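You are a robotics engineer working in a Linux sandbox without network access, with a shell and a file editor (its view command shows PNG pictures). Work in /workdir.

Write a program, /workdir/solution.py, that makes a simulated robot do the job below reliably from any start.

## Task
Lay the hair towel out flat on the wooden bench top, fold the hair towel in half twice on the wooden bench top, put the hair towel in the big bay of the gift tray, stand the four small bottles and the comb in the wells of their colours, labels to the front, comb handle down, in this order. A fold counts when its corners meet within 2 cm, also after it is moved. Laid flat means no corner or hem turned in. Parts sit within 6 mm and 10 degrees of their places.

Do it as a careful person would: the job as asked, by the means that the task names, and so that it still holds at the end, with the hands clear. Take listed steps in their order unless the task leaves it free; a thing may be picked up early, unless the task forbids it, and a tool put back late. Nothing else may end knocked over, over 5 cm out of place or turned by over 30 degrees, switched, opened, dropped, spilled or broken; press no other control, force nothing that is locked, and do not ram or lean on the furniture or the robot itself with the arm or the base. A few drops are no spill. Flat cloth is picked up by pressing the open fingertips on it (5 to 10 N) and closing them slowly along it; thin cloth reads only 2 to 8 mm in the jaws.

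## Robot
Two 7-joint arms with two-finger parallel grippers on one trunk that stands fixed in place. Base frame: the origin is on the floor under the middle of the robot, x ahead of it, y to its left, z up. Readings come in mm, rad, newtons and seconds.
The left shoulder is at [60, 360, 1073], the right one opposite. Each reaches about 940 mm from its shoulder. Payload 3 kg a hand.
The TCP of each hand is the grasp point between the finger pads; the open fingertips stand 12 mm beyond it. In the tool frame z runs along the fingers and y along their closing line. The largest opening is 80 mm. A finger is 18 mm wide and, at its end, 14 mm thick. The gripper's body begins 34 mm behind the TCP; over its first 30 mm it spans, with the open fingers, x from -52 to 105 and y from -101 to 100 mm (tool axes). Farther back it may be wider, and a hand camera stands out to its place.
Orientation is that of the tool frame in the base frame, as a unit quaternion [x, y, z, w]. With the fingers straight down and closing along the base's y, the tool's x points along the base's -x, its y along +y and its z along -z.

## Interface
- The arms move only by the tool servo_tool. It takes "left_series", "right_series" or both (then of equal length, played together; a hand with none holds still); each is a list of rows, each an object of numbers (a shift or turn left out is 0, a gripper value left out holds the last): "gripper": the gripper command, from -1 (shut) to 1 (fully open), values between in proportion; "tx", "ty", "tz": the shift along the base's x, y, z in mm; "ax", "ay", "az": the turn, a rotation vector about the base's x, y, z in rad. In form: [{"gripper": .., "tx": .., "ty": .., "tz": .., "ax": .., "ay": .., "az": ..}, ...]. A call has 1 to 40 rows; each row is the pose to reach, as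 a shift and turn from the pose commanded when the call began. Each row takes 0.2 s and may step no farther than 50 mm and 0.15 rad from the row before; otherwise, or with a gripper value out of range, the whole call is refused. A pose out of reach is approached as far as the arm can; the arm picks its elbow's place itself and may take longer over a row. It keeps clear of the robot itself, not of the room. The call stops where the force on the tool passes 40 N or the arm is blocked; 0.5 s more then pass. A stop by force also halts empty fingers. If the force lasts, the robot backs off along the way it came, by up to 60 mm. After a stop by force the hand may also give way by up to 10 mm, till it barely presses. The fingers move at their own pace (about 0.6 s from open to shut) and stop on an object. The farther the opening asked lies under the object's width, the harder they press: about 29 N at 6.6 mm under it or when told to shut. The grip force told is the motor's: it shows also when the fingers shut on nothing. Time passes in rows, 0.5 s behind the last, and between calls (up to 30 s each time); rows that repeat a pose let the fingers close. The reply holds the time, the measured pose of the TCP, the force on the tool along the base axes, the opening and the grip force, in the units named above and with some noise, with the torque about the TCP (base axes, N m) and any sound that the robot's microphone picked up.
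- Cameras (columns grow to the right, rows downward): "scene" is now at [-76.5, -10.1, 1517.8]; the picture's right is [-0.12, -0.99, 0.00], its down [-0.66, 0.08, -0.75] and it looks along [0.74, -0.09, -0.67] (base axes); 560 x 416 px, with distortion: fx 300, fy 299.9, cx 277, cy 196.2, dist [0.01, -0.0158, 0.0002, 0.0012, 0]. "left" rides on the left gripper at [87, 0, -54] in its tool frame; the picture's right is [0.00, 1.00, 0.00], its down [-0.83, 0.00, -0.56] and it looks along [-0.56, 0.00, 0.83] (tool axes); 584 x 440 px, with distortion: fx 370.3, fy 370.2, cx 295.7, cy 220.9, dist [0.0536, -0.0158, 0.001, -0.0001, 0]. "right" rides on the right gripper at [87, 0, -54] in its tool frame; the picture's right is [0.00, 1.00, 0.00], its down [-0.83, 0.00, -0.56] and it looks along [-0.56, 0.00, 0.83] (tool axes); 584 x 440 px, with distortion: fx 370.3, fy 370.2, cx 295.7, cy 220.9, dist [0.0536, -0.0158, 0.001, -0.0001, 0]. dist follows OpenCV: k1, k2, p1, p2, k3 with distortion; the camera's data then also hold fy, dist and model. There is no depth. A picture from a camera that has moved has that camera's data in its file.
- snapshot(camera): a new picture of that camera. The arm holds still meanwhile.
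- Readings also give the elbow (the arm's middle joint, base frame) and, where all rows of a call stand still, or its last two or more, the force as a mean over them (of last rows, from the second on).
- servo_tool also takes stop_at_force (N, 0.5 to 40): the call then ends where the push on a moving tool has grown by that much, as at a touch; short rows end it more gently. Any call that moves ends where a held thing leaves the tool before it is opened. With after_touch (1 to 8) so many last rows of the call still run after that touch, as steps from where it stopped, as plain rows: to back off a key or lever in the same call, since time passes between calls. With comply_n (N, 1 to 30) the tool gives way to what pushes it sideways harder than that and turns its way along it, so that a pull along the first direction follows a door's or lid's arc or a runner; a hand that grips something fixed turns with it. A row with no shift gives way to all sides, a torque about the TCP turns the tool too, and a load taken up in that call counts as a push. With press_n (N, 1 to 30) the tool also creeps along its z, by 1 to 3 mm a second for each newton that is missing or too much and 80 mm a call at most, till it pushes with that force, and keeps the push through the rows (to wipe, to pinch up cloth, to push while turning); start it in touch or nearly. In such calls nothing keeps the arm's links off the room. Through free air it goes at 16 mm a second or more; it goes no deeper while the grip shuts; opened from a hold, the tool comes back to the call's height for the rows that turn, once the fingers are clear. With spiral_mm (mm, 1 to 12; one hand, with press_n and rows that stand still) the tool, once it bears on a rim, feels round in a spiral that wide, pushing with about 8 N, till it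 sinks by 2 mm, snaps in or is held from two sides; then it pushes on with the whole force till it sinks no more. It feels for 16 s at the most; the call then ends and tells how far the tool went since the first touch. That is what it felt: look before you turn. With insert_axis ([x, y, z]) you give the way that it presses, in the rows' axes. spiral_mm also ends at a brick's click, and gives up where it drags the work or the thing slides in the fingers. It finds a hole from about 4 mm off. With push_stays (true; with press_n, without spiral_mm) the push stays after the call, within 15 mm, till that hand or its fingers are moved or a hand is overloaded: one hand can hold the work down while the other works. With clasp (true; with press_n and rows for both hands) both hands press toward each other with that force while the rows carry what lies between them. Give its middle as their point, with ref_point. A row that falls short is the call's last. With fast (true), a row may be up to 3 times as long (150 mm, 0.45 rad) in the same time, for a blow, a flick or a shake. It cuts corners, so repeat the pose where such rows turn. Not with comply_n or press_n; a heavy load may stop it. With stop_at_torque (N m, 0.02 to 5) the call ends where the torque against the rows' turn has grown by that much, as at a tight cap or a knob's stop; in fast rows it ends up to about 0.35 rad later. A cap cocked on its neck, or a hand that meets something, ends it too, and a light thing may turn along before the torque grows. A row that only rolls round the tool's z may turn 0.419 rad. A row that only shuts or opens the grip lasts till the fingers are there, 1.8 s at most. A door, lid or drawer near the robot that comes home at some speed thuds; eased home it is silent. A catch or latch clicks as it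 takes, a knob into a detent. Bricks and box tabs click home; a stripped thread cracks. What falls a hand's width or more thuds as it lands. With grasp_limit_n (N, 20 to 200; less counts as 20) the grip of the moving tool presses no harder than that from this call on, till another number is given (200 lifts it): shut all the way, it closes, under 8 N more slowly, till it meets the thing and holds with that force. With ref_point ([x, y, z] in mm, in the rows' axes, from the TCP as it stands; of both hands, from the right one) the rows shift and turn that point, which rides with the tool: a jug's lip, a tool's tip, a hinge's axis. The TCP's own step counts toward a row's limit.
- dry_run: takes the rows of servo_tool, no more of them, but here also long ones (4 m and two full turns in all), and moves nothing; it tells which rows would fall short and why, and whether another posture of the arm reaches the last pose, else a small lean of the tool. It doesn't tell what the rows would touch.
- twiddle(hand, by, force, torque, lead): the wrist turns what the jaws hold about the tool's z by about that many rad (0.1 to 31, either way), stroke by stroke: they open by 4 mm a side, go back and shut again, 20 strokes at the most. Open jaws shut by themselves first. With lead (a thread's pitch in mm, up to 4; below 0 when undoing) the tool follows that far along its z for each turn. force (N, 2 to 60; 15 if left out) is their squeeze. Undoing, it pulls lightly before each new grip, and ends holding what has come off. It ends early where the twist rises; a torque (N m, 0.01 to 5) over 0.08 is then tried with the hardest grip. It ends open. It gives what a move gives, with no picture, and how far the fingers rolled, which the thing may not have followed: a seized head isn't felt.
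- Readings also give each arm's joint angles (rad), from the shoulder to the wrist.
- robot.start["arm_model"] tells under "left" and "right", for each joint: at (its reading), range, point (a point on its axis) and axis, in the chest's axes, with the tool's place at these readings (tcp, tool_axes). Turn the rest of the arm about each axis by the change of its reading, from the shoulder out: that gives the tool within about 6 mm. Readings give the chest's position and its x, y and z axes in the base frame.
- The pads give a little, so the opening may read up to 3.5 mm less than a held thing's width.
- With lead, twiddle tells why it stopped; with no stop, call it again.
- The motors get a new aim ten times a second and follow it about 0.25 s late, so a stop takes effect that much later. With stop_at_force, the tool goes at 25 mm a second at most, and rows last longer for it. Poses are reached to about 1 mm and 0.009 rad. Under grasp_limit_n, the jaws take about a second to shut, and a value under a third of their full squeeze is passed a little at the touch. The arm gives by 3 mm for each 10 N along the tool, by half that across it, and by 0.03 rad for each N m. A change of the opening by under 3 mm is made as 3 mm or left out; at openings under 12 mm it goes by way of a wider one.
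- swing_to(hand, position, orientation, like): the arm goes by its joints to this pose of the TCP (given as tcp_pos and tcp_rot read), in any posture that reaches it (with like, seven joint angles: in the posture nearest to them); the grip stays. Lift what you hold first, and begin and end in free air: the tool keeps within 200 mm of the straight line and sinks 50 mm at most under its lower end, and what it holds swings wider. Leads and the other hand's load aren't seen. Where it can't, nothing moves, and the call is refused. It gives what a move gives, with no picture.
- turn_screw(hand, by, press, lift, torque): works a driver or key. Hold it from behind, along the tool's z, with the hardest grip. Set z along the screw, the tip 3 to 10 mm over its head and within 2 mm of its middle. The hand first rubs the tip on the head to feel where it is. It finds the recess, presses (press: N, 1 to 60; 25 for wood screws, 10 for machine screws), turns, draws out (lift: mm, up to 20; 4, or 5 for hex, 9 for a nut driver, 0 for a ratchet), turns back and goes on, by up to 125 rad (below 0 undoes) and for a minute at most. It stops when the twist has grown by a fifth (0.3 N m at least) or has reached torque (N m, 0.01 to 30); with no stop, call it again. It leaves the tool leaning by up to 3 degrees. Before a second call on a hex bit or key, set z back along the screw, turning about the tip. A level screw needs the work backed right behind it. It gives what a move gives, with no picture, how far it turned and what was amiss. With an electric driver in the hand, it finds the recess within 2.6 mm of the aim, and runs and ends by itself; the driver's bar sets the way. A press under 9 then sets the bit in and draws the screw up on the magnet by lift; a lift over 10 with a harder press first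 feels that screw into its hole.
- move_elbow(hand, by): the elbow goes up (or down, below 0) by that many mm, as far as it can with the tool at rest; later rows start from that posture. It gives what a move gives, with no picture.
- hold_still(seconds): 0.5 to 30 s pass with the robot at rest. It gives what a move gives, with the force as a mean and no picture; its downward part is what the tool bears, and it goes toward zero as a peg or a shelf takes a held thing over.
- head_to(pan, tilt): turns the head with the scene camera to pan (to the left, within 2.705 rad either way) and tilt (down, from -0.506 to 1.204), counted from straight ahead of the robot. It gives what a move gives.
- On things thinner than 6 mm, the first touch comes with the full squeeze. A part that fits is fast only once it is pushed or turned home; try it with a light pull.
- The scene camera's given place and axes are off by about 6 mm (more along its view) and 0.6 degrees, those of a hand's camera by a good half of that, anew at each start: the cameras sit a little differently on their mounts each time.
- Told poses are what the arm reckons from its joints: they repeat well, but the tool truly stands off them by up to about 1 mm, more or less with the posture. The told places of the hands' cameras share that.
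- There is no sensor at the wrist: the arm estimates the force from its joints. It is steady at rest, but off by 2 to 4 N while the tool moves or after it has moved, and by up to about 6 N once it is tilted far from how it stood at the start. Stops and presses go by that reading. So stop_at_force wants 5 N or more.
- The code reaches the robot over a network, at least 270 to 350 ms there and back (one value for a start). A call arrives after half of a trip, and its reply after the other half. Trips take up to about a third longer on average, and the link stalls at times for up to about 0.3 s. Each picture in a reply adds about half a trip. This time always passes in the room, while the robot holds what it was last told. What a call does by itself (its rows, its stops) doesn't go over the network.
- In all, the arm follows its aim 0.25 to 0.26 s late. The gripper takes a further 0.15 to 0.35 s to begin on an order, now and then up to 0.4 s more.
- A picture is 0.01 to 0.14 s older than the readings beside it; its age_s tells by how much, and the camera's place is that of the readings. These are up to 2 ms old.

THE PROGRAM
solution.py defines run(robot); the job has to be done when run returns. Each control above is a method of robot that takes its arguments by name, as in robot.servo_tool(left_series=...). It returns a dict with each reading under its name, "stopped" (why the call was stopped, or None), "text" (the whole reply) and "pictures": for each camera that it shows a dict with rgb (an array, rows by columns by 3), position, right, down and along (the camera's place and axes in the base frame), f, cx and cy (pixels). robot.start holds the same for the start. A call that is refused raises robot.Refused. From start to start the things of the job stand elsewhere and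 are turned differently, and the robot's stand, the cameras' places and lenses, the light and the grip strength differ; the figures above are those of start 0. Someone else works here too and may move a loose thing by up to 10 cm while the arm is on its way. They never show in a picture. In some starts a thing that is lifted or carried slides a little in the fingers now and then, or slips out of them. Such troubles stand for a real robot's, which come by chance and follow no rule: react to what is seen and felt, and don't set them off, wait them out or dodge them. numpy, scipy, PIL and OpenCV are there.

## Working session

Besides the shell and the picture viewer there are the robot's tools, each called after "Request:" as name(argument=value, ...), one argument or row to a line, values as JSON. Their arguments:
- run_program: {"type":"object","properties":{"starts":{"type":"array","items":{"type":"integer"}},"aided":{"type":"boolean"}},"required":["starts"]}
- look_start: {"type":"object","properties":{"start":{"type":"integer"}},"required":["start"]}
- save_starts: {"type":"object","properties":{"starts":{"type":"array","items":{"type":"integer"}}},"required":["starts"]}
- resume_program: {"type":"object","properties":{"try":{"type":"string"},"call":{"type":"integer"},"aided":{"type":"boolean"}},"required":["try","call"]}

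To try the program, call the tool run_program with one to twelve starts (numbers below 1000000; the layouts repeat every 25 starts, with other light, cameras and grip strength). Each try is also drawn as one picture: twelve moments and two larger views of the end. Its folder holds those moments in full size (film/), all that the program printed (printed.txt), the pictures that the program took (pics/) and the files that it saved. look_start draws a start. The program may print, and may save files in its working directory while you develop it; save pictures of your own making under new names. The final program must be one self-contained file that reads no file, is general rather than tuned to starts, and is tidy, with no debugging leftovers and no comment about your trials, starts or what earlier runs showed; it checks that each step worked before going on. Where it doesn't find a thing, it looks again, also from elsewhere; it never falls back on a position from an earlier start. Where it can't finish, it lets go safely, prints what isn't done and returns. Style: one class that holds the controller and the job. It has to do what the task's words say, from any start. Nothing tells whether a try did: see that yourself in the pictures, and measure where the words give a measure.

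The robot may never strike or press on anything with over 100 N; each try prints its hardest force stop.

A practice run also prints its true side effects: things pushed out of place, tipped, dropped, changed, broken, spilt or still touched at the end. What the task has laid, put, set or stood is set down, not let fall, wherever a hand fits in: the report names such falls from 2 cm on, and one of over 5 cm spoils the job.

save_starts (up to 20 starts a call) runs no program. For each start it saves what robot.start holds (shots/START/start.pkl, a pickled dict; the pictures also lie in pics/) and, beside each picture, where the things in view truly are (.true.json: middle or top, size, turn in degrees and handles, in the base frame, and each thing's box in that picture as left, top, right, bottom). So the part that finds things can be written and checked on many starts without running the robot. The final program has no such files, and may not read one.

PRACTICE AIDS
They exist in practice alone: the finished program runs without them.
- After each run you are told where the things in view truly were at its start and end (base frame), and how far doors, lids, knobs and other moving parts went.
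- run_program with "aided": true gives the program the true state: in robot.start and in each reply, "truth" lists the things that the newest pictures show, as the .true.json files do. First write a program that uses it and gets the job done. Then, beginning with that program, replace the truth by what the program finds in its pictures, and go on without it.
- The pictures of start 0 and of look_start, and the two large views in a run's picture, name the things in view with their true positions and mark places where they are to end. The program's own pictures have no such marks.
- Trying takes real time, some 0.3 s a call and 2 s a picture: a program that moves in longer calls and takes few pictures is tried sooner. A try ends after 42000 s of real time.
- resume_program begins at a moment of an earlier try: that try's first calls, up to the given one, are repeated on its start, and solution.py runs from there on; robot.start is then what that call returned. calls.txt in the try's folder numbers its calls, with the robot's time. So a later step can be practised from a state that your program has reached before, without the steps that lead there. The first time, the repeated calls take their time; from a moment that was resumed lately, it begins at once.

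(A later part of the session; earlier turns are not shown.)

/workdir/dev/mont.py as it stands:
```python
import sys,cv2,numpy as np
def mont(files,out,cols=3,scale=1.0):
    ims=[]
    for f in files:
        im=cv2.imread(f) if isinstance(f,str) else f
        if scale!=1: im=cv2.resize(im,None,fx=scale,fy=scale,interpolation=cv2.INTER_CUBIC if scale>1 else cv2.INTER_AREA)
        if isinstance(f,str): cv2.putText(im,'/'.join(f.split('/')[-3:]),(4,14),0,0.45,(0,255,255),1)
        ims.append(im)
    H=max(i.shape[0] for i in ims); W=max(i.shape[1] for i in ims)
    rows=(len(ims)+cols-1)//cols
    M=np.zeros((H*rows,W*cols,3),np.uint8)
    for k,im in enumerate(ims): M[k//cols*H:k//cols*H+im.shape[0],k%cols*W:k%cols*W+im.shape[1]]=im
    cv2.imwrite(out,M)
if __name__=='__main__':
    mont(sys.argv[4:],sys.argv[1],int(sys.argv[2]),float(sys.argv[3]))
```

Request:
run_program(
  starts=[1],
  aided=true,
)

```text
start 1: the program ran to its end; ended at 52 s after 30 calls; force stops 0; side effects: hair towel is still touched; picture: runs/007_start1/film.png
truly, at the start (base frame, mm): hair towel middle [718.0, 123.0, 809.0], its own corners [[807.0, 200.0, 783.0], [705.0, 99.0, 784.0], [594.0, 165.0, 783.0], [751.0, 54.0, 784.0]], 20% lying open; wooden bench top top [770.0, -150.0, 780.0], turned -90.0 degrees; big bay of the gift tray top [667.0, -240.0, 784.0], turned -90.0 degrees; mini shampoo middle [754.0, -407.0, 833.0], turned 34.0 degrees; mini conditioner middle [628.0, -495.0, 841.0], turned -105.0 degrees; hair oil middle [564.0, -625.0, 821.0], turned 27.0 degrees; hair serum middle [568.0, -515.0, 833.0], turned -90.0 degrees; comb middle [568.0, -459.0, 855.0], turned -90.0 degrees; kit board middle [600.0, -455.0, 795.0], turned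 -90.0 degrees; gift tray middle [705.0, -240.0, 798.0], turned -90.0 degrees
truly, at the end (base frame, mm): hair towel middle [475.0, 98.0, 1151.0], its own corners [[420.0, 106.0, 914.0], [411.0, 109.0, 1129.0], [531.0, 110.0, 1353.0], [549.0, 107.0, 1020.0]], 10% lying open; wooden bench top top [770.0, -150.0, 780.0], turned -90.0 degrees; big bay of the gift tray top [667.0, -240.0, 784.0], turned -90.0 degrees; mini shampoo middle [754.0, -407.0, 833.0], turned 34.0 degrees; mini conditioner middle [628.0, -495.0, 841.0], turned -105.0 degrees; hair oil middle [564.0, -625.0, 821.0], turned 27.0 degrees; hair serum middle [568.0, -515.0, 833.0], turned -90.0 degrees; comb middle [568.0, -459.0, 855.0], turned -90.0 degrees
move {'left': [560.5, 200.4, 1000.2], 'right': [449.9, -299.6, 1100.5]} None t 1.9 pics [] wall 1.1
move {'left': [616.5, 142.2, 854.3]} None t 4.1 pics [] wall 1.1
move {'left': [616.5, 141.9, 803.4]} None t 5.3 pics [] wall 1.7
rows [616.8 141.7 795.6] None t 14.6 w 7.0 4.7 F [-1.3, 1.1, 7.0] wall 21.4
move {'left': [639.1, 130.1, 896.2]} None t 16.0 pics [] wall 4.8
move {'left': [639.9, 130.5, 1300.4]} None t 19.7 pics [] wall 13.4
 ([[662.0, 59.0, 842.0], [671.0, 45.0, 1056.0], [612.0, 146.0, 1271.0], [645.0, 178.0, 948.0]], 0.09, 1300.0) w 3.3 79.9 F [-1.2, 0.5, -0.7] [-0.2, -0.2, 1.3]
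move {'right': [506.4, -237.8, 1169.1]} None t 24.8 pics [] wall 7.3
 ([[653.0, 57.0, 842.0], [666.0, 44.0, 1055.0], [612.0, 146.0, 1271.0], [648.0, 177.0, 947.0]], 0.09, 1300.0) w 3.3 79.9 F [-0.7, -1.0, 0.4] [1.0, -0.5, 0.9]
move {'left': [640.1, 130.1, 1400.4]} None t 28.0 pics [] wall 8.4
 ([[654.0, 55.0, 952.0], [653.0, 43.0, 1163.0], [633.0, 145.0, 1364.0], [666.0, 173.0, 1055.0]], 0.09, 1405.0) w 3.3 79.9 F [-2.0, -0.9, -0.8] [2.2, -0.6, 1.8]
 ([[652.0, 53.0, 952.0], [650.0, 43.0, 1163.0], [633.0, 145.0, 1364.0], [663.0, 171.0, 1055.0]], 0.09, 1405.0) w 3.3 79.9 F [-2.0, -0.9, -0.8] [2.2, -0.6, 1.8]
move {'left': [500.9, 100.0, 1380.0]} None t 31.8 pics [] wall 7.1
move {'right': [360.9, -281.7, 1148.3]} None t 33.5 pics [] wall 4.9
move {'left': [499.6, 99.9, 1380.7]} None t 36.1 pics [] wall 6.6
 ([[556.0, 67.0, 913.0], [583.0, 70.0, 1131.0], [466.0, 94.0, 1355.0], [457.0, 137.0, 1021.0]], 0.09, 1380.0) w 3.0 79.9 F [0.0, -0.5, -0.6] [2.2, -0.7, 1.6]
move {'left': [499.7, 99.7, 1379.8]} None t 39.8 pics [] wall 6.7
 ([[541.0, 36.0, 913.0], [559.0, 26.0, 1131.0], [469.0, 117.0, 1357.0], [467.0, 135.0, 1019.0]], 0.09, 1379.0) w 3.0 79.9 F [-0.2, 0.1, -0.5] [2.4, -0.5, 1.5]
move {'left': [500.4, 100.7, 1379.7]} None t 43.6 pics [] wall 6.9
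 ([[498.0, 22.0, 913.0], [496.0, 7.0, 1131.0], [491.0, 134.0, 1355.0], [489.0, 146.0, 1019.0]], 0.1, 1379.0) w 3.0 79.9 F [-1.1, 0.1, -0.5] [3.0, -0.4, 1.0]
move {'left': [500.1, 99.9, 1380.0]} None t 47.3 pics [] wall 6.4
 ([[444.0, 43.0, 912.0], [433.0, 33.0, 1130.0], [517.0, 127.0, 1350.0], [518.0, 145.0, 1019.0]], 0.09, 1379.0) w 2.6 79.9 F [-0.7, -0.1, -0.4] [3.4, -0.4, 0.5]
move {'left': [499.8, 99.8, 1380.7]} None t 51.1 pics [] wall 6.6
 ([[424.0, 88.0, 912.0], [406.0, 92.0, 1131.0], [531.0, 110.0, 1352.0], [541.0, 138.0, 1021.0]], 0.09, 1379.0) w 3.0 79.9 F [-1.6, 0.5, 0.0] [3.5, -0.4, 0.6]
```

```bash
cd /workdir; python3 dev/mont.py /tmp/a.png 4 0.8 $(ls runs/007_start1/pics/*.png | tail -n +4 | head -12)
```

```text
(no output)
```

View /tmp/a.png

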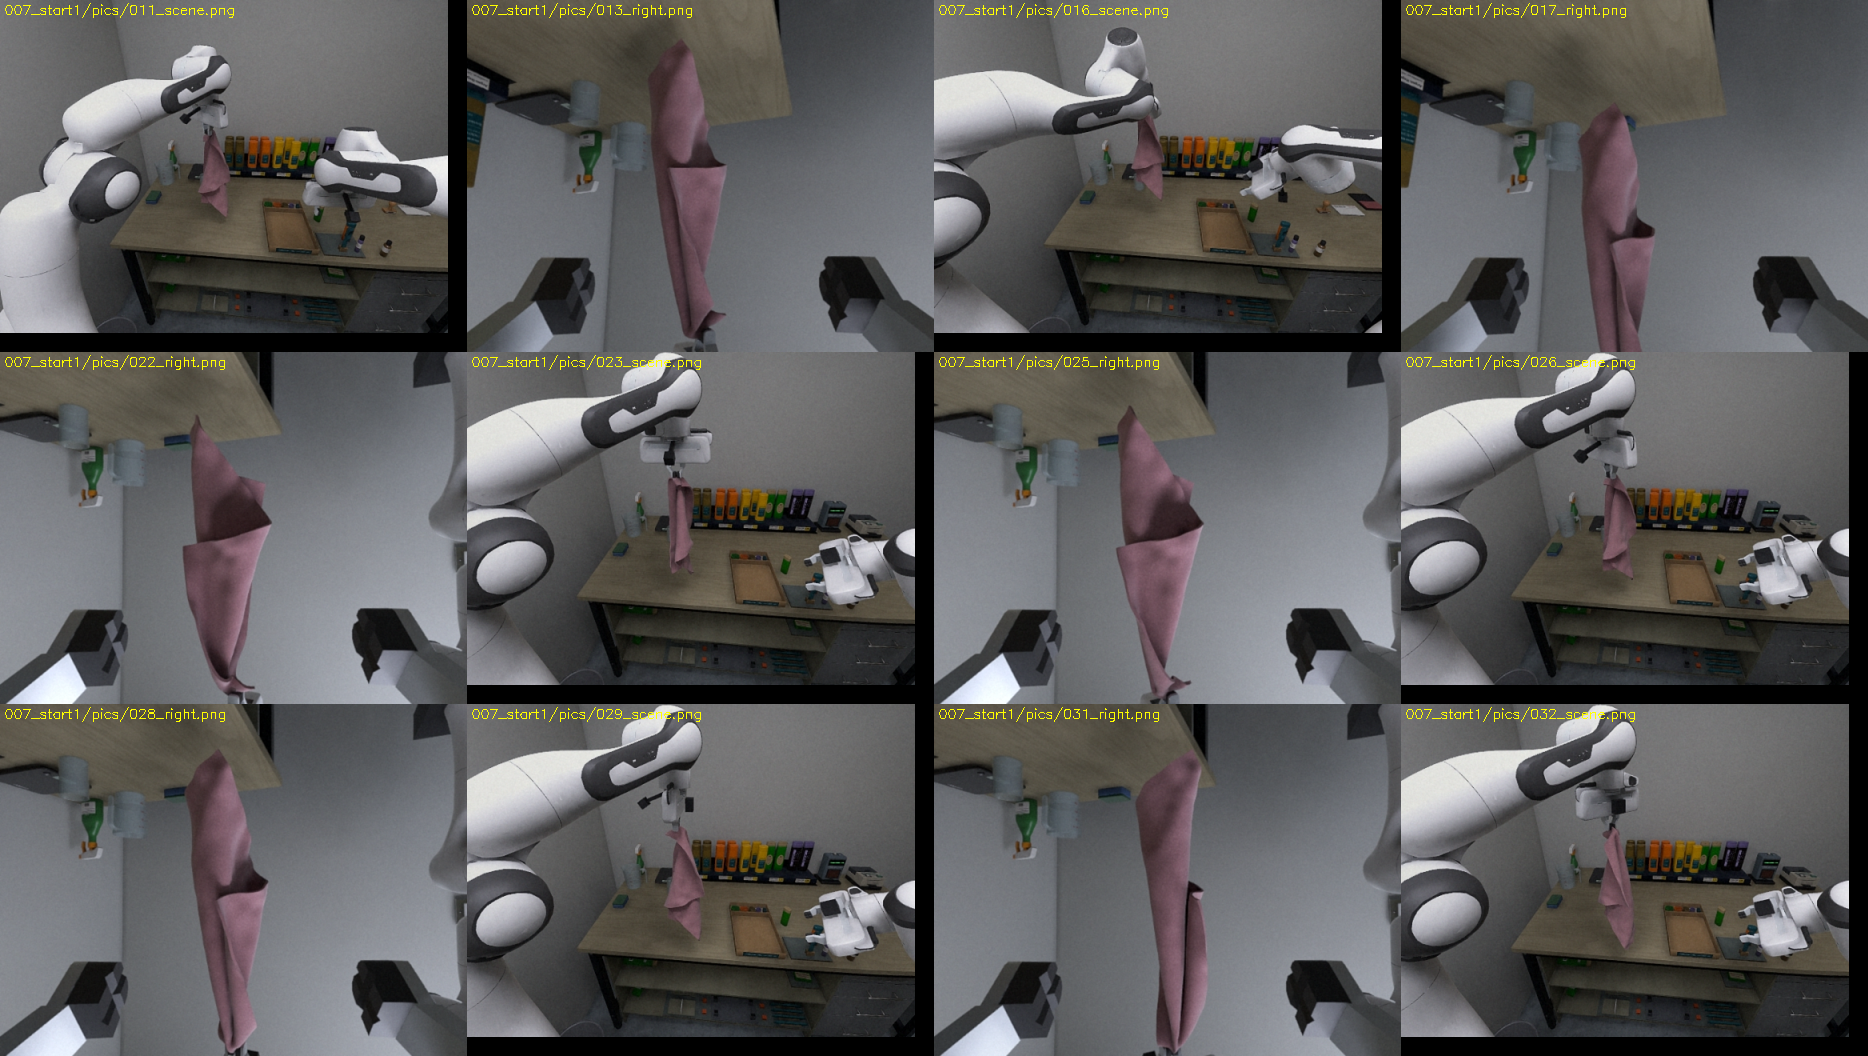

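```bash
cd /workdir; cat > dev/base1.py <<'E'
import numpy as np, time, cv2
from scipy.spatial.transform import Rotation as Rot
DOWN = np.array([[-1.,0,0],[0,1,0],[0,0,-1]])
SH={'left':np.array([60,360,1073.]),'right':np.array([60,-360,1073.])}
def rz(a): return Rot.from_rotvec([0,0,np.radians(a)]).as_matrix()
def ry(a): return Rot.from_rotvec([0,np.radians(a),0]).as_matrix()
def rx(a): return Rot.from_rotvec([np.radians(a),0,0]).as_matrix()
def V(*a): return np.array(a,float)
def unit(v): v=np.asarray(v,float); return v/np.linalg.norm(v)
def ang(v): return np.degrees(np.arctan2(v[1],v[0]))
def wrap(a,c=0,per=360): return (a-c+per/2)%per-per/2+c
def stretch(h,p,R):
    z=R[:,2]; q=np.asarray(p)-207*z-SH[h]; qz=q@z
    return np.hypot(np.linalg.norm(q-qz*z)-88,qz)
def lean(h,p,R,lim=690):
    d=unit((np.asarray(p)-SH[h])[:2]); ax=V(d[1],-d[0],0)
    for a in range(0,70,2):
        R2=Rot.from_rotvec(ax*np.radians(a)).as_matrix()@R
        if stretch(h,p,R2)<lim: break
    return R2
class B:
    def __init__(s, robot):
        s.r=robot; s.last=dict(robot.start); s.t0=time.time()
    def pose(s,h):
        return np.array(s.last[h+'_tcp_pos'],float), Rot.from_quat(s.last[h+'_tcp_rot']).as_matrix()
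    def path(s, step=45, turn=0.14, hold=0, **kw):
        """left=[(p,R[,grip]),...]"""
        tg={h:kw.pop(h) for h in ('left','right') if h in kw}
        tg={h:(w if isinstance(w,list) else [w]) for h,w in tg.items()}
        cur={h:s.pose(h) for h in tg}; out={h:[] for h in tg}
        for k in range(len(next(iter(tg.values())))):
            d={}; n=1
            for h in tg:
                w=tg[h][k]; p0,R0=cur[h]
                p=p0 if w[0] is None else np.array(w[0],float); R=R0 if w[1] is None else w[1]
                d[h]=(p0,R0,p-p0,Rot.from_matrix(R@R0.T).as_rotvec(),w[2] if len(w)>2 else None); cur[h]=(p,R)
                n=max(n,int(np.ceil(np.linalg.norm(d[h][2])/step)),int(np.ceil(np.linalg.norm(d[h][3])/turn)))
            for h,(p0,R0,t,a,g) in d.items():
                for i in range(1,n+1): out[h].append((p0+t*i/n,Rot.from_rotvec(a*i/n).as_matrix()@R0,g))
        for h in out: out[h]+=[out[h][-1]]*hold
        N=len(next(iter(out.values()))); base={h:s.pose(h) for h in tg}
        i=0
        while i<N:
            j=min(N,i+40)
            for h in out:
                for k in range(i,j):
                    if np.linalg.norm(Rot.from_matrix(out[h][k][1]@base[h][1].T).as_rotvec())>2.8: j=min(j,k); break
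            args={}
            for h in out:
                rows=[]
                for p,R,g in out[h][i:j]:
                    row=dict(zip(['tx','ty','tz','ax','ay','az'],map(float,np.r_[p-base[h][0],Rot.from_matrix(R@base[h][1].T).as_rotvec()])))
                    if g is not None: row['gripper']=float(g/40-1)
                    rows.append(row)
                args[h+'_series']=rows; base[h]=out[h][j-1][:2]
            s.last=s.r.servo_tool(**args,**kw); i=j
            if s.last['stopped']: break
        err={h:(round(float(np.linalg.norm(s.pose(h)[0]-cur[h][0]))),round(float(np.degrees(Rot.from_matrix(s.pose(h)[1]@cur[h][1].T).magnitude())))) for h in tg}
        print('mv',{h[0]:np.round(s.pose(h)[0]).astype(int).tolist() for h in tg},[e for e in err.values() if e[0]>4 or e[1]>2] or '',s.last['stopped'] or '','t',s.last['t'],'w',s.last['left_width'],s.last['right_width'],'wall %.0f'%(time.time()-s.t0))
        return s.last
    def look(s,at,dist,yaw=0,pitch=34):
        R=rz(yaw)@ry(pitch)@DOWN
        al=R@np.array([-0.56,0,0.83]); cam=np.array(at)-al*dist
        return cam-R@np.array([87,0,-54.]),R
    def truth(s,name='hair towel'):
        for t in s.last['truth']:
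            if t['name']==name: return t
    def corners(s): return np.array(s.truth()['own_corners'])
    def tw(s,tag=''):
        t=s.truth()
        print(tag,None if t is None else (np.array(t['own_corners']).astype(int).tolist(),t['lies_open'],t['top_z']), 'w',s.last['left_width'],s.last['right_width'],'g',s.last['left_grip_force'],s.last['right_grip_force'],'F',s.last['left_ft_force'],s.last['right_ft_force'])
    def snap(s,c):
        r=s.r.snapshot(camera=c); s.last={**s.last,**r}; return r['pictures'][c]
    def close(s,hands,op,press=7,n=6):
        g=op/40-1
        rows=[{'gripper':g}]*3+[{'gripper':g+(-1-g)*(i+1)/n} for i in range(n)]+[{'gripper':-1}]*2
        s.last=s.r.servo_tool(**{h+'_series':rows for h in hands},press_n=press)
        print('close',[(np.round(s.pose(h)[0],1).tolist(),s.last[h+'_width'],s.last[h+'_grip_force']) for h in hands],s.last['stopped'] or '','t',s.last['t'],'wall %.0f'%(time.time()-s.t0))
    def pinch(s,op=50,press=7,z=795,n=6,**tg):
        s.path(**{h:[(V(xy[0],xy[1],z+70),R,op),(V(xy[0],xy[1],z+6),R,op)] for h,(xy,R) in tg.items()})
        s.close(list(tg),op,press,n)
E
cat dev/base1.py > solution.py; cat >> solution.py <<'E'
def run(robot):
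    b=B(robot)
    y0=b.truth('wooden bench top')['top'][1]
    c=b.corners()[2]; m=np.array(b.truth()['centre'])
    b.path(left=([c[0]-40,c[1]+30,1000],DOWN),right=([450,-300,1100],DOWN))
    d=np.array([0.707,-0.707])
    R=rz(-45)@DOWN
    b.pinch(left=(c[:2]+d*32,R))
    b.tw()
    R=rz(-90)@DOWN
    top=V(650,y0+110,1290)
    b.path(left=[([c[0]+25,c[1]-25,900],None),([650,m[1],1100],R),(top,lean('left',top,R))],step=35,hold=2)
    b.snap('scene'); b.tw()
    w=[V(650,y0+130,1240),V(650,y0+230,1080),V(650,y0+400,900),V(650,y0+540,820)]
    b.path(left=[(p,lean('left',p,R)) for p in w],step=30)
    b.path(right=b.look([660,y0+290,780],480,40,0))
    b.snap('right'); b.tw()
E
```

```text
(no output)
```

Request:
run_program(
  starts=[0,1,3,13],
  aided=true,
)

```text
start 0: the program ran to its end; ended at 23 s after 8 calls; force stops 0; side effects: hair towel is still touched; picture: runs/008_start0/film.png
truly, at the start (base frame, mm): hair towel middle [697.0, -17.0, 808.0], its own corners [[811.0, -5.0, 783.0], [679.0, -41.0, 783.0], [643.0, 95.0, 783.0], [702.0, -101.0, 783.0]], 21% lying open; wooden bench top top [770.0, -250.0, 780.0], turned -90.0 degrees; big bay of the gift tray top [667.0, -340.0, 784.0], turned -90.0 degrees; mini shampoo middle [574.0, -681.0, 833.0], turned 14.0 degrees; mini conditioner middle [628.0, -595.0, 841.0], turned -105.0 degrees; hair oil middle [719.0, -581.0, 821.0], turned 129.0 degrees; hair serum middle [568.0, -615.0, 833.0], turned -90.0 degrees; comb middle [568.0, -559.0, 855.0], turned -90.0 degrees
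truly, at the end (base frame, mm): hair towel middle [639.0, 57.0, 793.0], its own corners [[645.0, -187.0, 784.0], [590.0, 72.0, 783.0], [613.0, 297.0, 785.0], [656.0, -42.0, 786.0]], 48% lying open; wooden bench top top [770.0, -250.0, 780.0], turned -90.0 degrees; big bay of the gift tray top [667.0, -340.0, 784.0], turned -90.0 degrees; mini shampoo middle [574.0, -681.0, 833.0], turned 14.0 degrees; mini conditioner middle [628.0, -595.0, 841.0], turned -105.0 degrees; hair oil middle [719.0, -581.0, 821.0], turned 129.0 degrees; hair serum middle [568.0, -615.0, 833.0], turned -90.0 degrees; comb middle [568.0, -559.0, 855.0], turned -90.0 degrees; sponge middle [850.0, 420.0, 796.0]; shampoo bottle middle [719.0, 300.0, 444.0], turned 0.0 degrees; lab beaker middle [995.0, 125.0, 827.0], turned -180.0 degrees; flip lid middle [719.0, 192.0, 445.0], turned to 0.0 degrees (shut 0.0, open 165.0); measuring jug middle [1045.0, 390.0, 852.0], turned -90.0 degrees
truly, parts that move: flip lid turns from 0 (shut) to 165 (open) degrees: 0 at the start, 0 to 0 on the way, 0 at the end; kitchen scale tare button slides from 0 (shut) to 2 (open) mm: -0 at the start, -0 to -0 on the way, -0 at the end
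mv {'l': [603, 125, 1000], 'r': [450, -300, 1100]}   t 3.1 w 80.1 80.1 wall 2
mv {'l': [666, 72, 802]}   t 5.6 w 50.1 80.1 wall 5
close [([666.3, 71.8, 795.6], 2.2, 24.3)]  t 9.0 wall 15
 ([[811, -5, 783], [679, -40, 783], [643, 105, 784], [702, -100, 783]], 0.21, 866.0) w 2.2 80.1 g 24.3 0.0 F [-1.4, -1.5, 6.7] [-1.0, 0.1, 0.2]
mv {'l': [650, -140, 1286]}   t 13.6 w 2.2 80.1 wall 27
 ([[657, -217, 814], [621, -118, 1000], [686, -113, 1274], [695, -124, 945]], 0.13, 1287.0) w 2.2 80.1 g 24.4 0.0 F [0.5, 1.2, -1.4] [-1.5, -1.1, -1.6]
mv {'l': [650, 291, 820]}   t 19.7 w 2.2 80.1 wall 43
mv {'r': [520, -78, 1124]}   t 21.9 w 2.2 80.1 wall 49
 ([[645, -187, 784], [590, 72, 783], [613, 297, 785], [656, -42, 786]], 0.48, 816.0) w 2.2 80.1 g 24.4 0.0 F [1.0, -0.2, -0.1] [-0.4, -0.6, 0.4]

start 1: the program ran to its end; ended at 27 s after 8 calls; force stops 0; side effects: hair towel is still touched; picture: runs/008_start1/film.png
truly, at the start (base frame, mm): hair towel middle [718.0, 123.0, 809.0], its own corners [[807.0, 200.0, 783.0], [705.0, 99.0, 784.0], [594.0, 165.0, 783.0], [751.0, 54.0, 784.0]], 20% lying open; wooden bench top top [770.0, -150.0, 780.0], turned -90.0 degrees; big bay of the gift tray top [667.0, -240.0, 784.0], turned -90.0 degrees; mini shampoo middle [754.0, -407.0, 833.0], turned 34.0 degrees; mini conditioner middle [628.0, -495.0, 841.0], turned -105.0 degrees; hair oil middle [564.0, -625.0, 821.0], turned 27.0 degrees; hair serum middle [568.0, -515.0, 833.0], turned -90.0 degrees; comb middle [568.0, -459.0, 855.0], turned -90.0 degrees; kit board middle [600.0, -455.0, 795.0], turned -90.0 degrees; gift tray middle [705.0, -240.0, 798.0], turned -90.0 degrees
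truly, at the end (base frame, mm): hair towel middle [647.0, 161.0, 795.0], its own corners [[628.0, -54.0, 783.0], [535.0, 166.0, 783.0], [646.0, 401.0, 783.0], [641.0, 100.0, 784.0]], 38% lying open; wooden bench top top [770.0, -150.0, 780.0], turned -90.0 degrees; big bay of the gift tray top [667.0, -240.0, 784.0], turned -90.0 degrees; mini shampoo middle [754.0, -407.0, 833.0], turned 34.0 degrees; mini conditioner middle [628.0, -495.0, 841.0], turned -105.0 degrees; hair oil middle [564.0, -625.0, 821.0], turned 27.0 degrees; hair serum middle [568.0, -515.0, 833.0], turned -90.0 degrees; comb middle [568.0, -459.0, 855.0], turned -90.0 degrees; sponge middle [850.0, 520.0, 796.0]; lab beaker middle [995.0, 225.0, 827.0], turned -180.0 degrees; shampoo bottle middle [719.0, 400.0, 444.0], turned 0.0 degrees; measuring jug middle [1045.0, 490.0, 852.0], turned -90.0 degrees
mv {'l': [554, 195, 1000], 'r': [449, -300, 1100]}   t 1.9 w 79.9 79.9 wall 1
mv {'l': [616, 142, 800]}   t 4.6 w 50.0 79.9 wall 4
close [([617.6, 141.9, 795.8], 7.8, 6.8)]  t 12.9 wall 24
 ([[807, 200, 783], [705, 99, 785], [590, 169, 783], [748, 56, 784]], 0.18, 871.0) w 7.8 79.9 g 6.8 0.1 F [-1.2, 1.2, 7.2] [-1.1, -0.3, 0.9]
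mv {'l': [649, -40, 1288]}   t 17.5 w 3.3 79.9 wall 38
 ([[637, -72, 835], [579, -116, 1048], [647, -15, 1253], [699, -2, 945]], 0.1, 1290.0) w 3.3 79.9 g 36.9 0.0 F [-0.5, 0.5, -0.8] [0.3, -0.2, 0.6]
mv {'l': [650, 390, 820]}   t 23.7 w 3.3 79.9 wall 56
mv {'r': [521, 23, 1125]}   t 26.2 w 3.3 79.9 wall 63
 ([[628, -54, 783], [535, 166, 783], [646, 401, 783], [641, 100, 784]], 0.38, 828.0) w 3.3 79.9 g 37.1 0.0 F [-0.4, 0.1, -0.3] [-0.6, -0.1, 1.0]

start 3: the program ran to its end; ended at 28 s after 8 calls; force stops 0; side effects: hair towel is still touched; picture: runs/008_start3/film.png
truly, at the start (base frame, mm): hair towel middle [704.0, 199.0, 810.0], its own corners [[799.0, 265.0, 783.0], [688.0, 172.0, 784.0], [593.0, 249.0, 783.0], [826.0, 199.0, 788.0]], 19% lying open; wooden bench top top [770.0, -50.0, 780.0], turned -90.0 degrees; big bay of the gift tray top [667.0, -140.0, 784.0], turned -90.0 degrees; mini shampoo middle [725.0, -377.0, 833.0], turned 123.0 degrees; mini conditioner middle [628.0, -395.0, 841.0], turned -105.0 degrees; hair oil middle [562.0, -492.0, 821.0], turned -17.0 degrees; hair serum middle [568.0, -415.0, 833.0], turned -90.0 degrees; comb middle [568.0, -359.0, 855.0], turned -90.0 degrees; kit board middle [600.0, -355.0, 795.0], turned -90.0 degrees; gift tray middle [705.0, -140.0, 798.0], turned -90.0 degrees
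truly, at the end (base frame, mm): hair towel middle [654.0, 272.0, 798.0], its own corners [[575.0, 73.0, 786.0], [574.0, 255.0, 786.0], [644.0, 521.0, 827.0], [650.0, 232.0, 783.0]], 36% lying open; wooden bench top top [770.0, -50.0, 780.0], turned -90.0 degrees; big bay of the gift tray top [667.0, -140.0, 784.0], turned -90.0 degrees; mini shampoo middle [725.0, -377.0, 833.0], turned 123.0 degrees; mini conditioner middle [628.0, -395.0, 841.0], turned -105.0 degrees; hair oil middle [562.0, -492.0, 821.0], turned -17.0 degrees; hair serum middle [568.0, -415.0, 833.0], turned -90.0 degrees; comb middle [568.0, -359.0, 855.0], turned -90.0 degrees; sponge middle [850.0, 620.0, 796.0]; lab beaker middle [995.0, 325.0, 827.0], turned 180.0 degrees; shampoo bottle middle [719.0, 499.0, 444.0], turned 0.0 degrees; flip lid middle [719.0, 392.0, 445.0], turned to 0.0 degrees (shut 0.0, open 165.0); measuring jug middle [1045.0, 590.0, 852.0], turned -90.0 degrees
truly, parts that move: flip lid turns from 0 (shut) to 165 (open) degrees: 0 at the start, 0 to 0 on the way, 0 at the end
mv {'l': [552, 279, 1000], 'r': [450, -300, 1101]}   t 1.6 w 79.9 79.9 wall 1
mv {'l': [617, 226, 802]}   t 4.1 w 50.0 79.9 wall 4
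close [([616.6, 225.8, 795.7], 7.6, 12.3)]  t 13.7 wall 30
 ([[799, 265, 783], [688, 172, 784], [591, 242, 804], [826, 199, 788]], 0.18, 868.0) w 7.6 79.9 g 12.3 0.1 F [-0.2, 0.3, 7.1] [1.2, -0.8, 1.7]
mv {'l': [649, 61, 1287]}   t 18.2 w 7.0 79.9 wall 46
 ([[622, 7, 851], [609, -27, 1050], [642, 93, 1291], [660, 127, 969]], 0.11, 1305.0) w 7.0 79.9 g 10.9 0.1 F [0.5, 0.4, -1.3] [1.0, -0.9, 0.3]
mv {'l': [650, 490, 820]}   t 24.4 w 7.0 79.9 wall 63
mv {'r': [520, 123, 1123]}   t 27.4 w 7.0 79.9 wall 70
 ([[575, 73, 786], [574, 255, 786], [644, 522, 827], [650, 232, 783]], 0.36, 838.0) w 7.0 79.9 g 11.2 0.0 F [-0.3, 0.4, 0.0] [0.3, -1.7, 1.2]

start 13: the program ran to its end; ended at 24 s after 8 calls; force stops 0; side effects: hair towel is still touched; picture: runs/008_start13/film.png
truly, at the start (base frame, mm): hair towel middle [658.0, 52.0, 803.0], its own corners [[772.0, 98.0, 783.0], [638.0, 38.0, 785.0], [567.0, 146.0, 784.0], [727.0, -64.0, 784.0]], 24% lying open; wooden bench top top [770.0, -150.0, 780.0], turned -90.0 degrees; big bay of the gift tray top [667.0, -240.0, 784.0], turned -90.0 degrees; mini shampoo middle [763.0, -448.0, 833.0], turned -107.0 degrees; mini conditioner middle [628.0, -495.0, 841.0], turned -105.0 degrees; hair oil middle [604.0, -593.0, 821.0], turned -2.0 degrees; hair serum middle [568.0, -515.0, 833.0], turned -90.0 degrees; comb middle [568.0, -459.0, 855.0], turned -90.0 degrees; kit board middle [600.0, -455.0, 795.0], turned -90.0 degrees; gift tray middle [705.0, -240.0, 798.0], turned -90.0 degrees
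truly, at the end (base frame, mm): hair towel middle [640.0, 168.0, 795.0], its own corners [[621.0, -83.0, 784.0], [613.0, 230.0, 785.0], [643.0, 425.0, 807.0], [584.0, 87.0, 783.0]], 42% lying open; wooden bench top top [770.0, -150.0, 780.0], turned -90.0 degrees; big bay of the gift tray top [667.0, -240.0, 784.0], turned -90.0 degrees; mini shampoo middle [763.0, -448.0, 833.0], turned -107.0 degrees; mini conditioner middle [628.0, -495.0, 841.0], turned -105.0 degrees; hair oil middle [604.0, -593.0, 821.0], turned -2.0 degrees; hair serum middle [568.0, -515.0, 833.0], turned -90.0 degrees; comb middle [568.0, -459.0, 855.0], turned -90.0 degrees; sponge middle [850.0, 520.0, 796.0]; lab beaker middle [995.0, 225.0, 827.0], turned -180.0 degrees; shampoo bottle middle [719.0, 400.0, 444.0], turned 0.0 degrees; measuring jug middle [1045.0, 490.0, 852.0], turned -90.0 degrees
mv {'l': [527, 176, 1000], 'r': [450, -300, 1100]}   t 1.7 w 80.0 80.0 wall 1
mv {'l': [590, 123, 801]}   t 4.2 w 50.0 80.0 wall 3
close [([590.1, 122.1, 795.6], 3.1, 40.8)]  t 8.8 wall 17
 ([[772, 98, 783], [638, 39, 785], [568, 151, 791], [727, -64, 783]], 0.23, 849.0) w 3.1 80.0 g 40.8 0.1 F [-0.8, 0.4, 5.7] [-0.3, -0.6, -0.4]
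mv {'l': [649, -39, 1285]} [(5, 1)]  t 13.5 w 2.9 80.0 wall 32
 ([[616, -115, 845], [606, 4, 1038], [655, -4, 1266], [592, -35, 960]], 0.12, 1305.0) w 2.9 80.0 g 40.6 0.0 F [0.7, 0.9, -2.2] [-0.3, -0.4, 0.0]
mv {'l': [650, 390, 820]}   t 19.6 w 2.8 80.0 wall 54
mv {'r': [521, 22, 1124]}   t 22.8 w 2.8 80.0 wall 64
 ([[621, -83, 784], [613, 230, 785], [643, 425, 807], [584, 87, 783]], 0.42, 838.0) w 2.8 80.0 g 40.2 0.0 F [1.0, 2.8, -1.9] [-0.7, -0.5, -0.9]
```

```bash
cd /workdir; cat > dev/cam.py <<'E'
import json,numpy as np,cv2,glob,os
def load(f):
    p=json.load(open(f[:-4]+'.json')); p={k:(np.array(v) if isinstance(v,list) else v) for k,v in p.items()}
    p['rgb']=cv2.imread(f)[:,:,::-1].copy(); return p
def proj(p,X):
    R=np.array([p['right'],p['down'],p['along']]); c=(np.asarray(X,float)-p['position'])@R.T
    z=np.maximum(c[...,2],1e-3); x=c[...,0]/z; y=c[...,1]/z; k1,k2,p1,p2,k3=p['dist']; r2=np.minimum(x*x+y*y,2.5); f=1+k1*r2+k2*r2*r2+k3*r2**3
    return np.stack([p['f']*(x*f+2*p1*x*y+p2*(r2+2*x*x))+p['cx'],p['fy']*(y*f+p1*(r2+2*y*y)+2*p2*x*y)+p['cy']],-1)
def ortho(p,x0,x1,y0,y1,z=785,res=1.0):
    xs=np.arange(x1,x0,-res); ys=np.arange(y1,y0,-res)
    X,Y=np.meshgrid(xs,ys,indexing='ij'); uv=proj(p,np.stack([X,Y,np.full_like(X,z)],-1)).astype(np.float32)
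    return cv2.remap(p['rgb'],uv[...,0],uv[...,1],cv2.INTER_LINEAR)
E
python3 - <<'E'
import sys; sys.path.insert(0,'dev')
from cam import *; from mont import mont
ims=[]
for s,y0 in ((0,-250),(1,-150),(3,-50),(13,-150)):
    f=sorted(glob.glob(f'runs/008_start{s}/pics/*right.png'))[-1]
    ims.append(ortho(load(f),480,860,y0,y0+640,res=0.8)[:,:,::-1].copy())
mont(ims,'/tmp/a.png',2)
E
```

```text
(no output)
```

View /tmp/a.png

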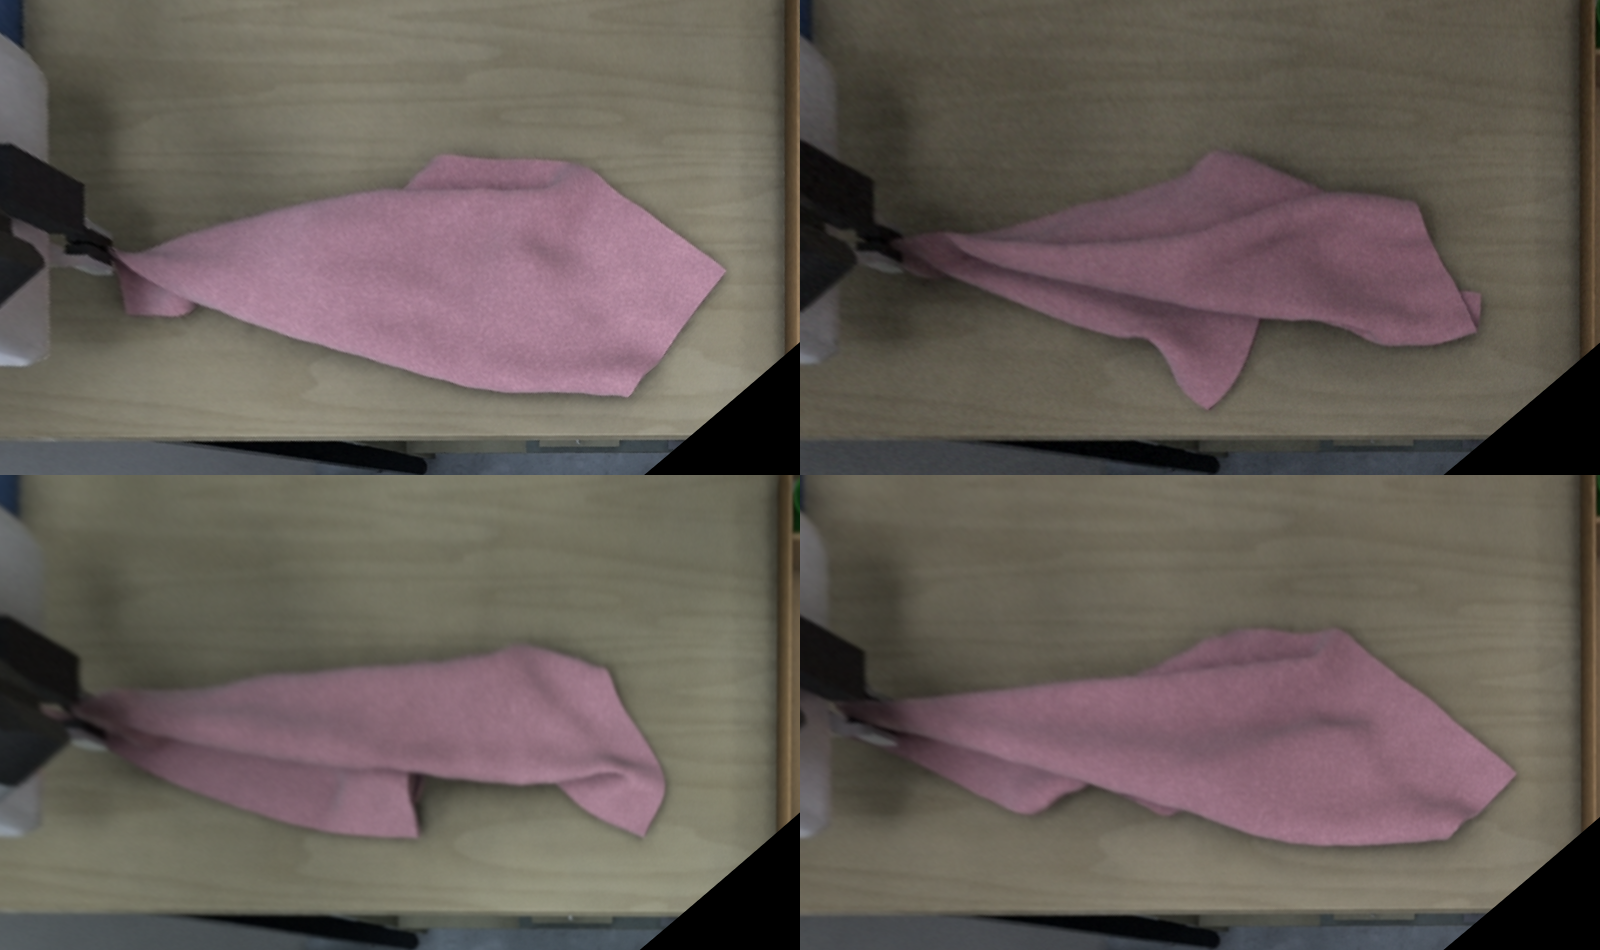

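```bash
cd /workdir; cat >> dev/base1.py <<'E'
def which(robot):
    import pickle,glob
    for f in glob.glob('/workdir/shots/*/start.pkl'):
        d=pickle.load(open(f,'rb'))
        if d['left_tcp_pos']==list(robot.start['left_tcp_pos']): return int(f.split('/')[-2])
E
cat dev/base1.py > solution.py; cat >> solution.py <<'E'
def run(robot):
    b=B(robot)
    try: k=which(robot)
    except Exception as e: print(e); k=None
    print('start',k)
    y0=b.truth('wooden bench top')['top'][1]
    c=b.corners()[2]; m=np.array(b.truth()['centre'])
    b.path(left=([c[0]-40,c[1]+30,1000],DOWN),right=([450,-300,1100],DOWN))
    d=np.array([0.707,-0.707])
    R=rz(-45)@DOWN
    b.pinch(left=(c[:2]+d*32,R),n={0:1,1:1,3:2,13:2}.get(k,3))
    b.tw()
    b.path(left=(b.pose('left')[0]+[0,0,15],None,0),hold=2); b.tw()
    yh=y0+230
    top=V(620,yh,1400)
    hd=ang((top-SH['right'])[:2])
    RR=rz(hd)@ry(-62)@DOWN
    b.path(left=[([c[0]+25,c[1]-25,900],None),([640,m[1],1100],R),(top,lean('left',top,R))],step=35,hold=4)
    b.snap('scene'); b.tw()
    C=b.corners()[0]
    z=RR[:,2]; f=unit(z*[1,1,0])
    b.path(right=(C+V(0,0,30)-f*130,RR))
    b.snap('right'); b.tw()
    C=b.corners()[0]
    b.path(right=[(C+V(0,0,28)+f*4,RR),(None,None,0)],step=30,hold=1)
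    b.snap('right'); b.tw()
    A=V(580,y0+500,1120); C=V(580,y0+65,1120)
    b.path(left=(A,rz(-90)@DOWN),right=(C,lean('right',C,rz(hd)@DOWN)),step=25,hold=3)
    b.snap('scene'); b.tw()
    w=[(555,1040),(600,950),(700,860),(800,815)]
    b.path(left=[(V(x,A[1],z),lean('left',V(x,A[1],z),rz(-90)@DOWN)) for x,z in w],right=[(V(x,C[1],z),lean('right',V(x,C[1],z),rz(hd)@DOWN)) for x,z in w],step=25)
    b.tw()
    b.path(right=[(None,None,50),(b.pose('right')[0]+[0,0,80],None,80)])
    b.path(right=b.look([670,y0+290,780],480,40,0))
    b.snap('right'); b.tw()
E
```

```text
(no output)
```

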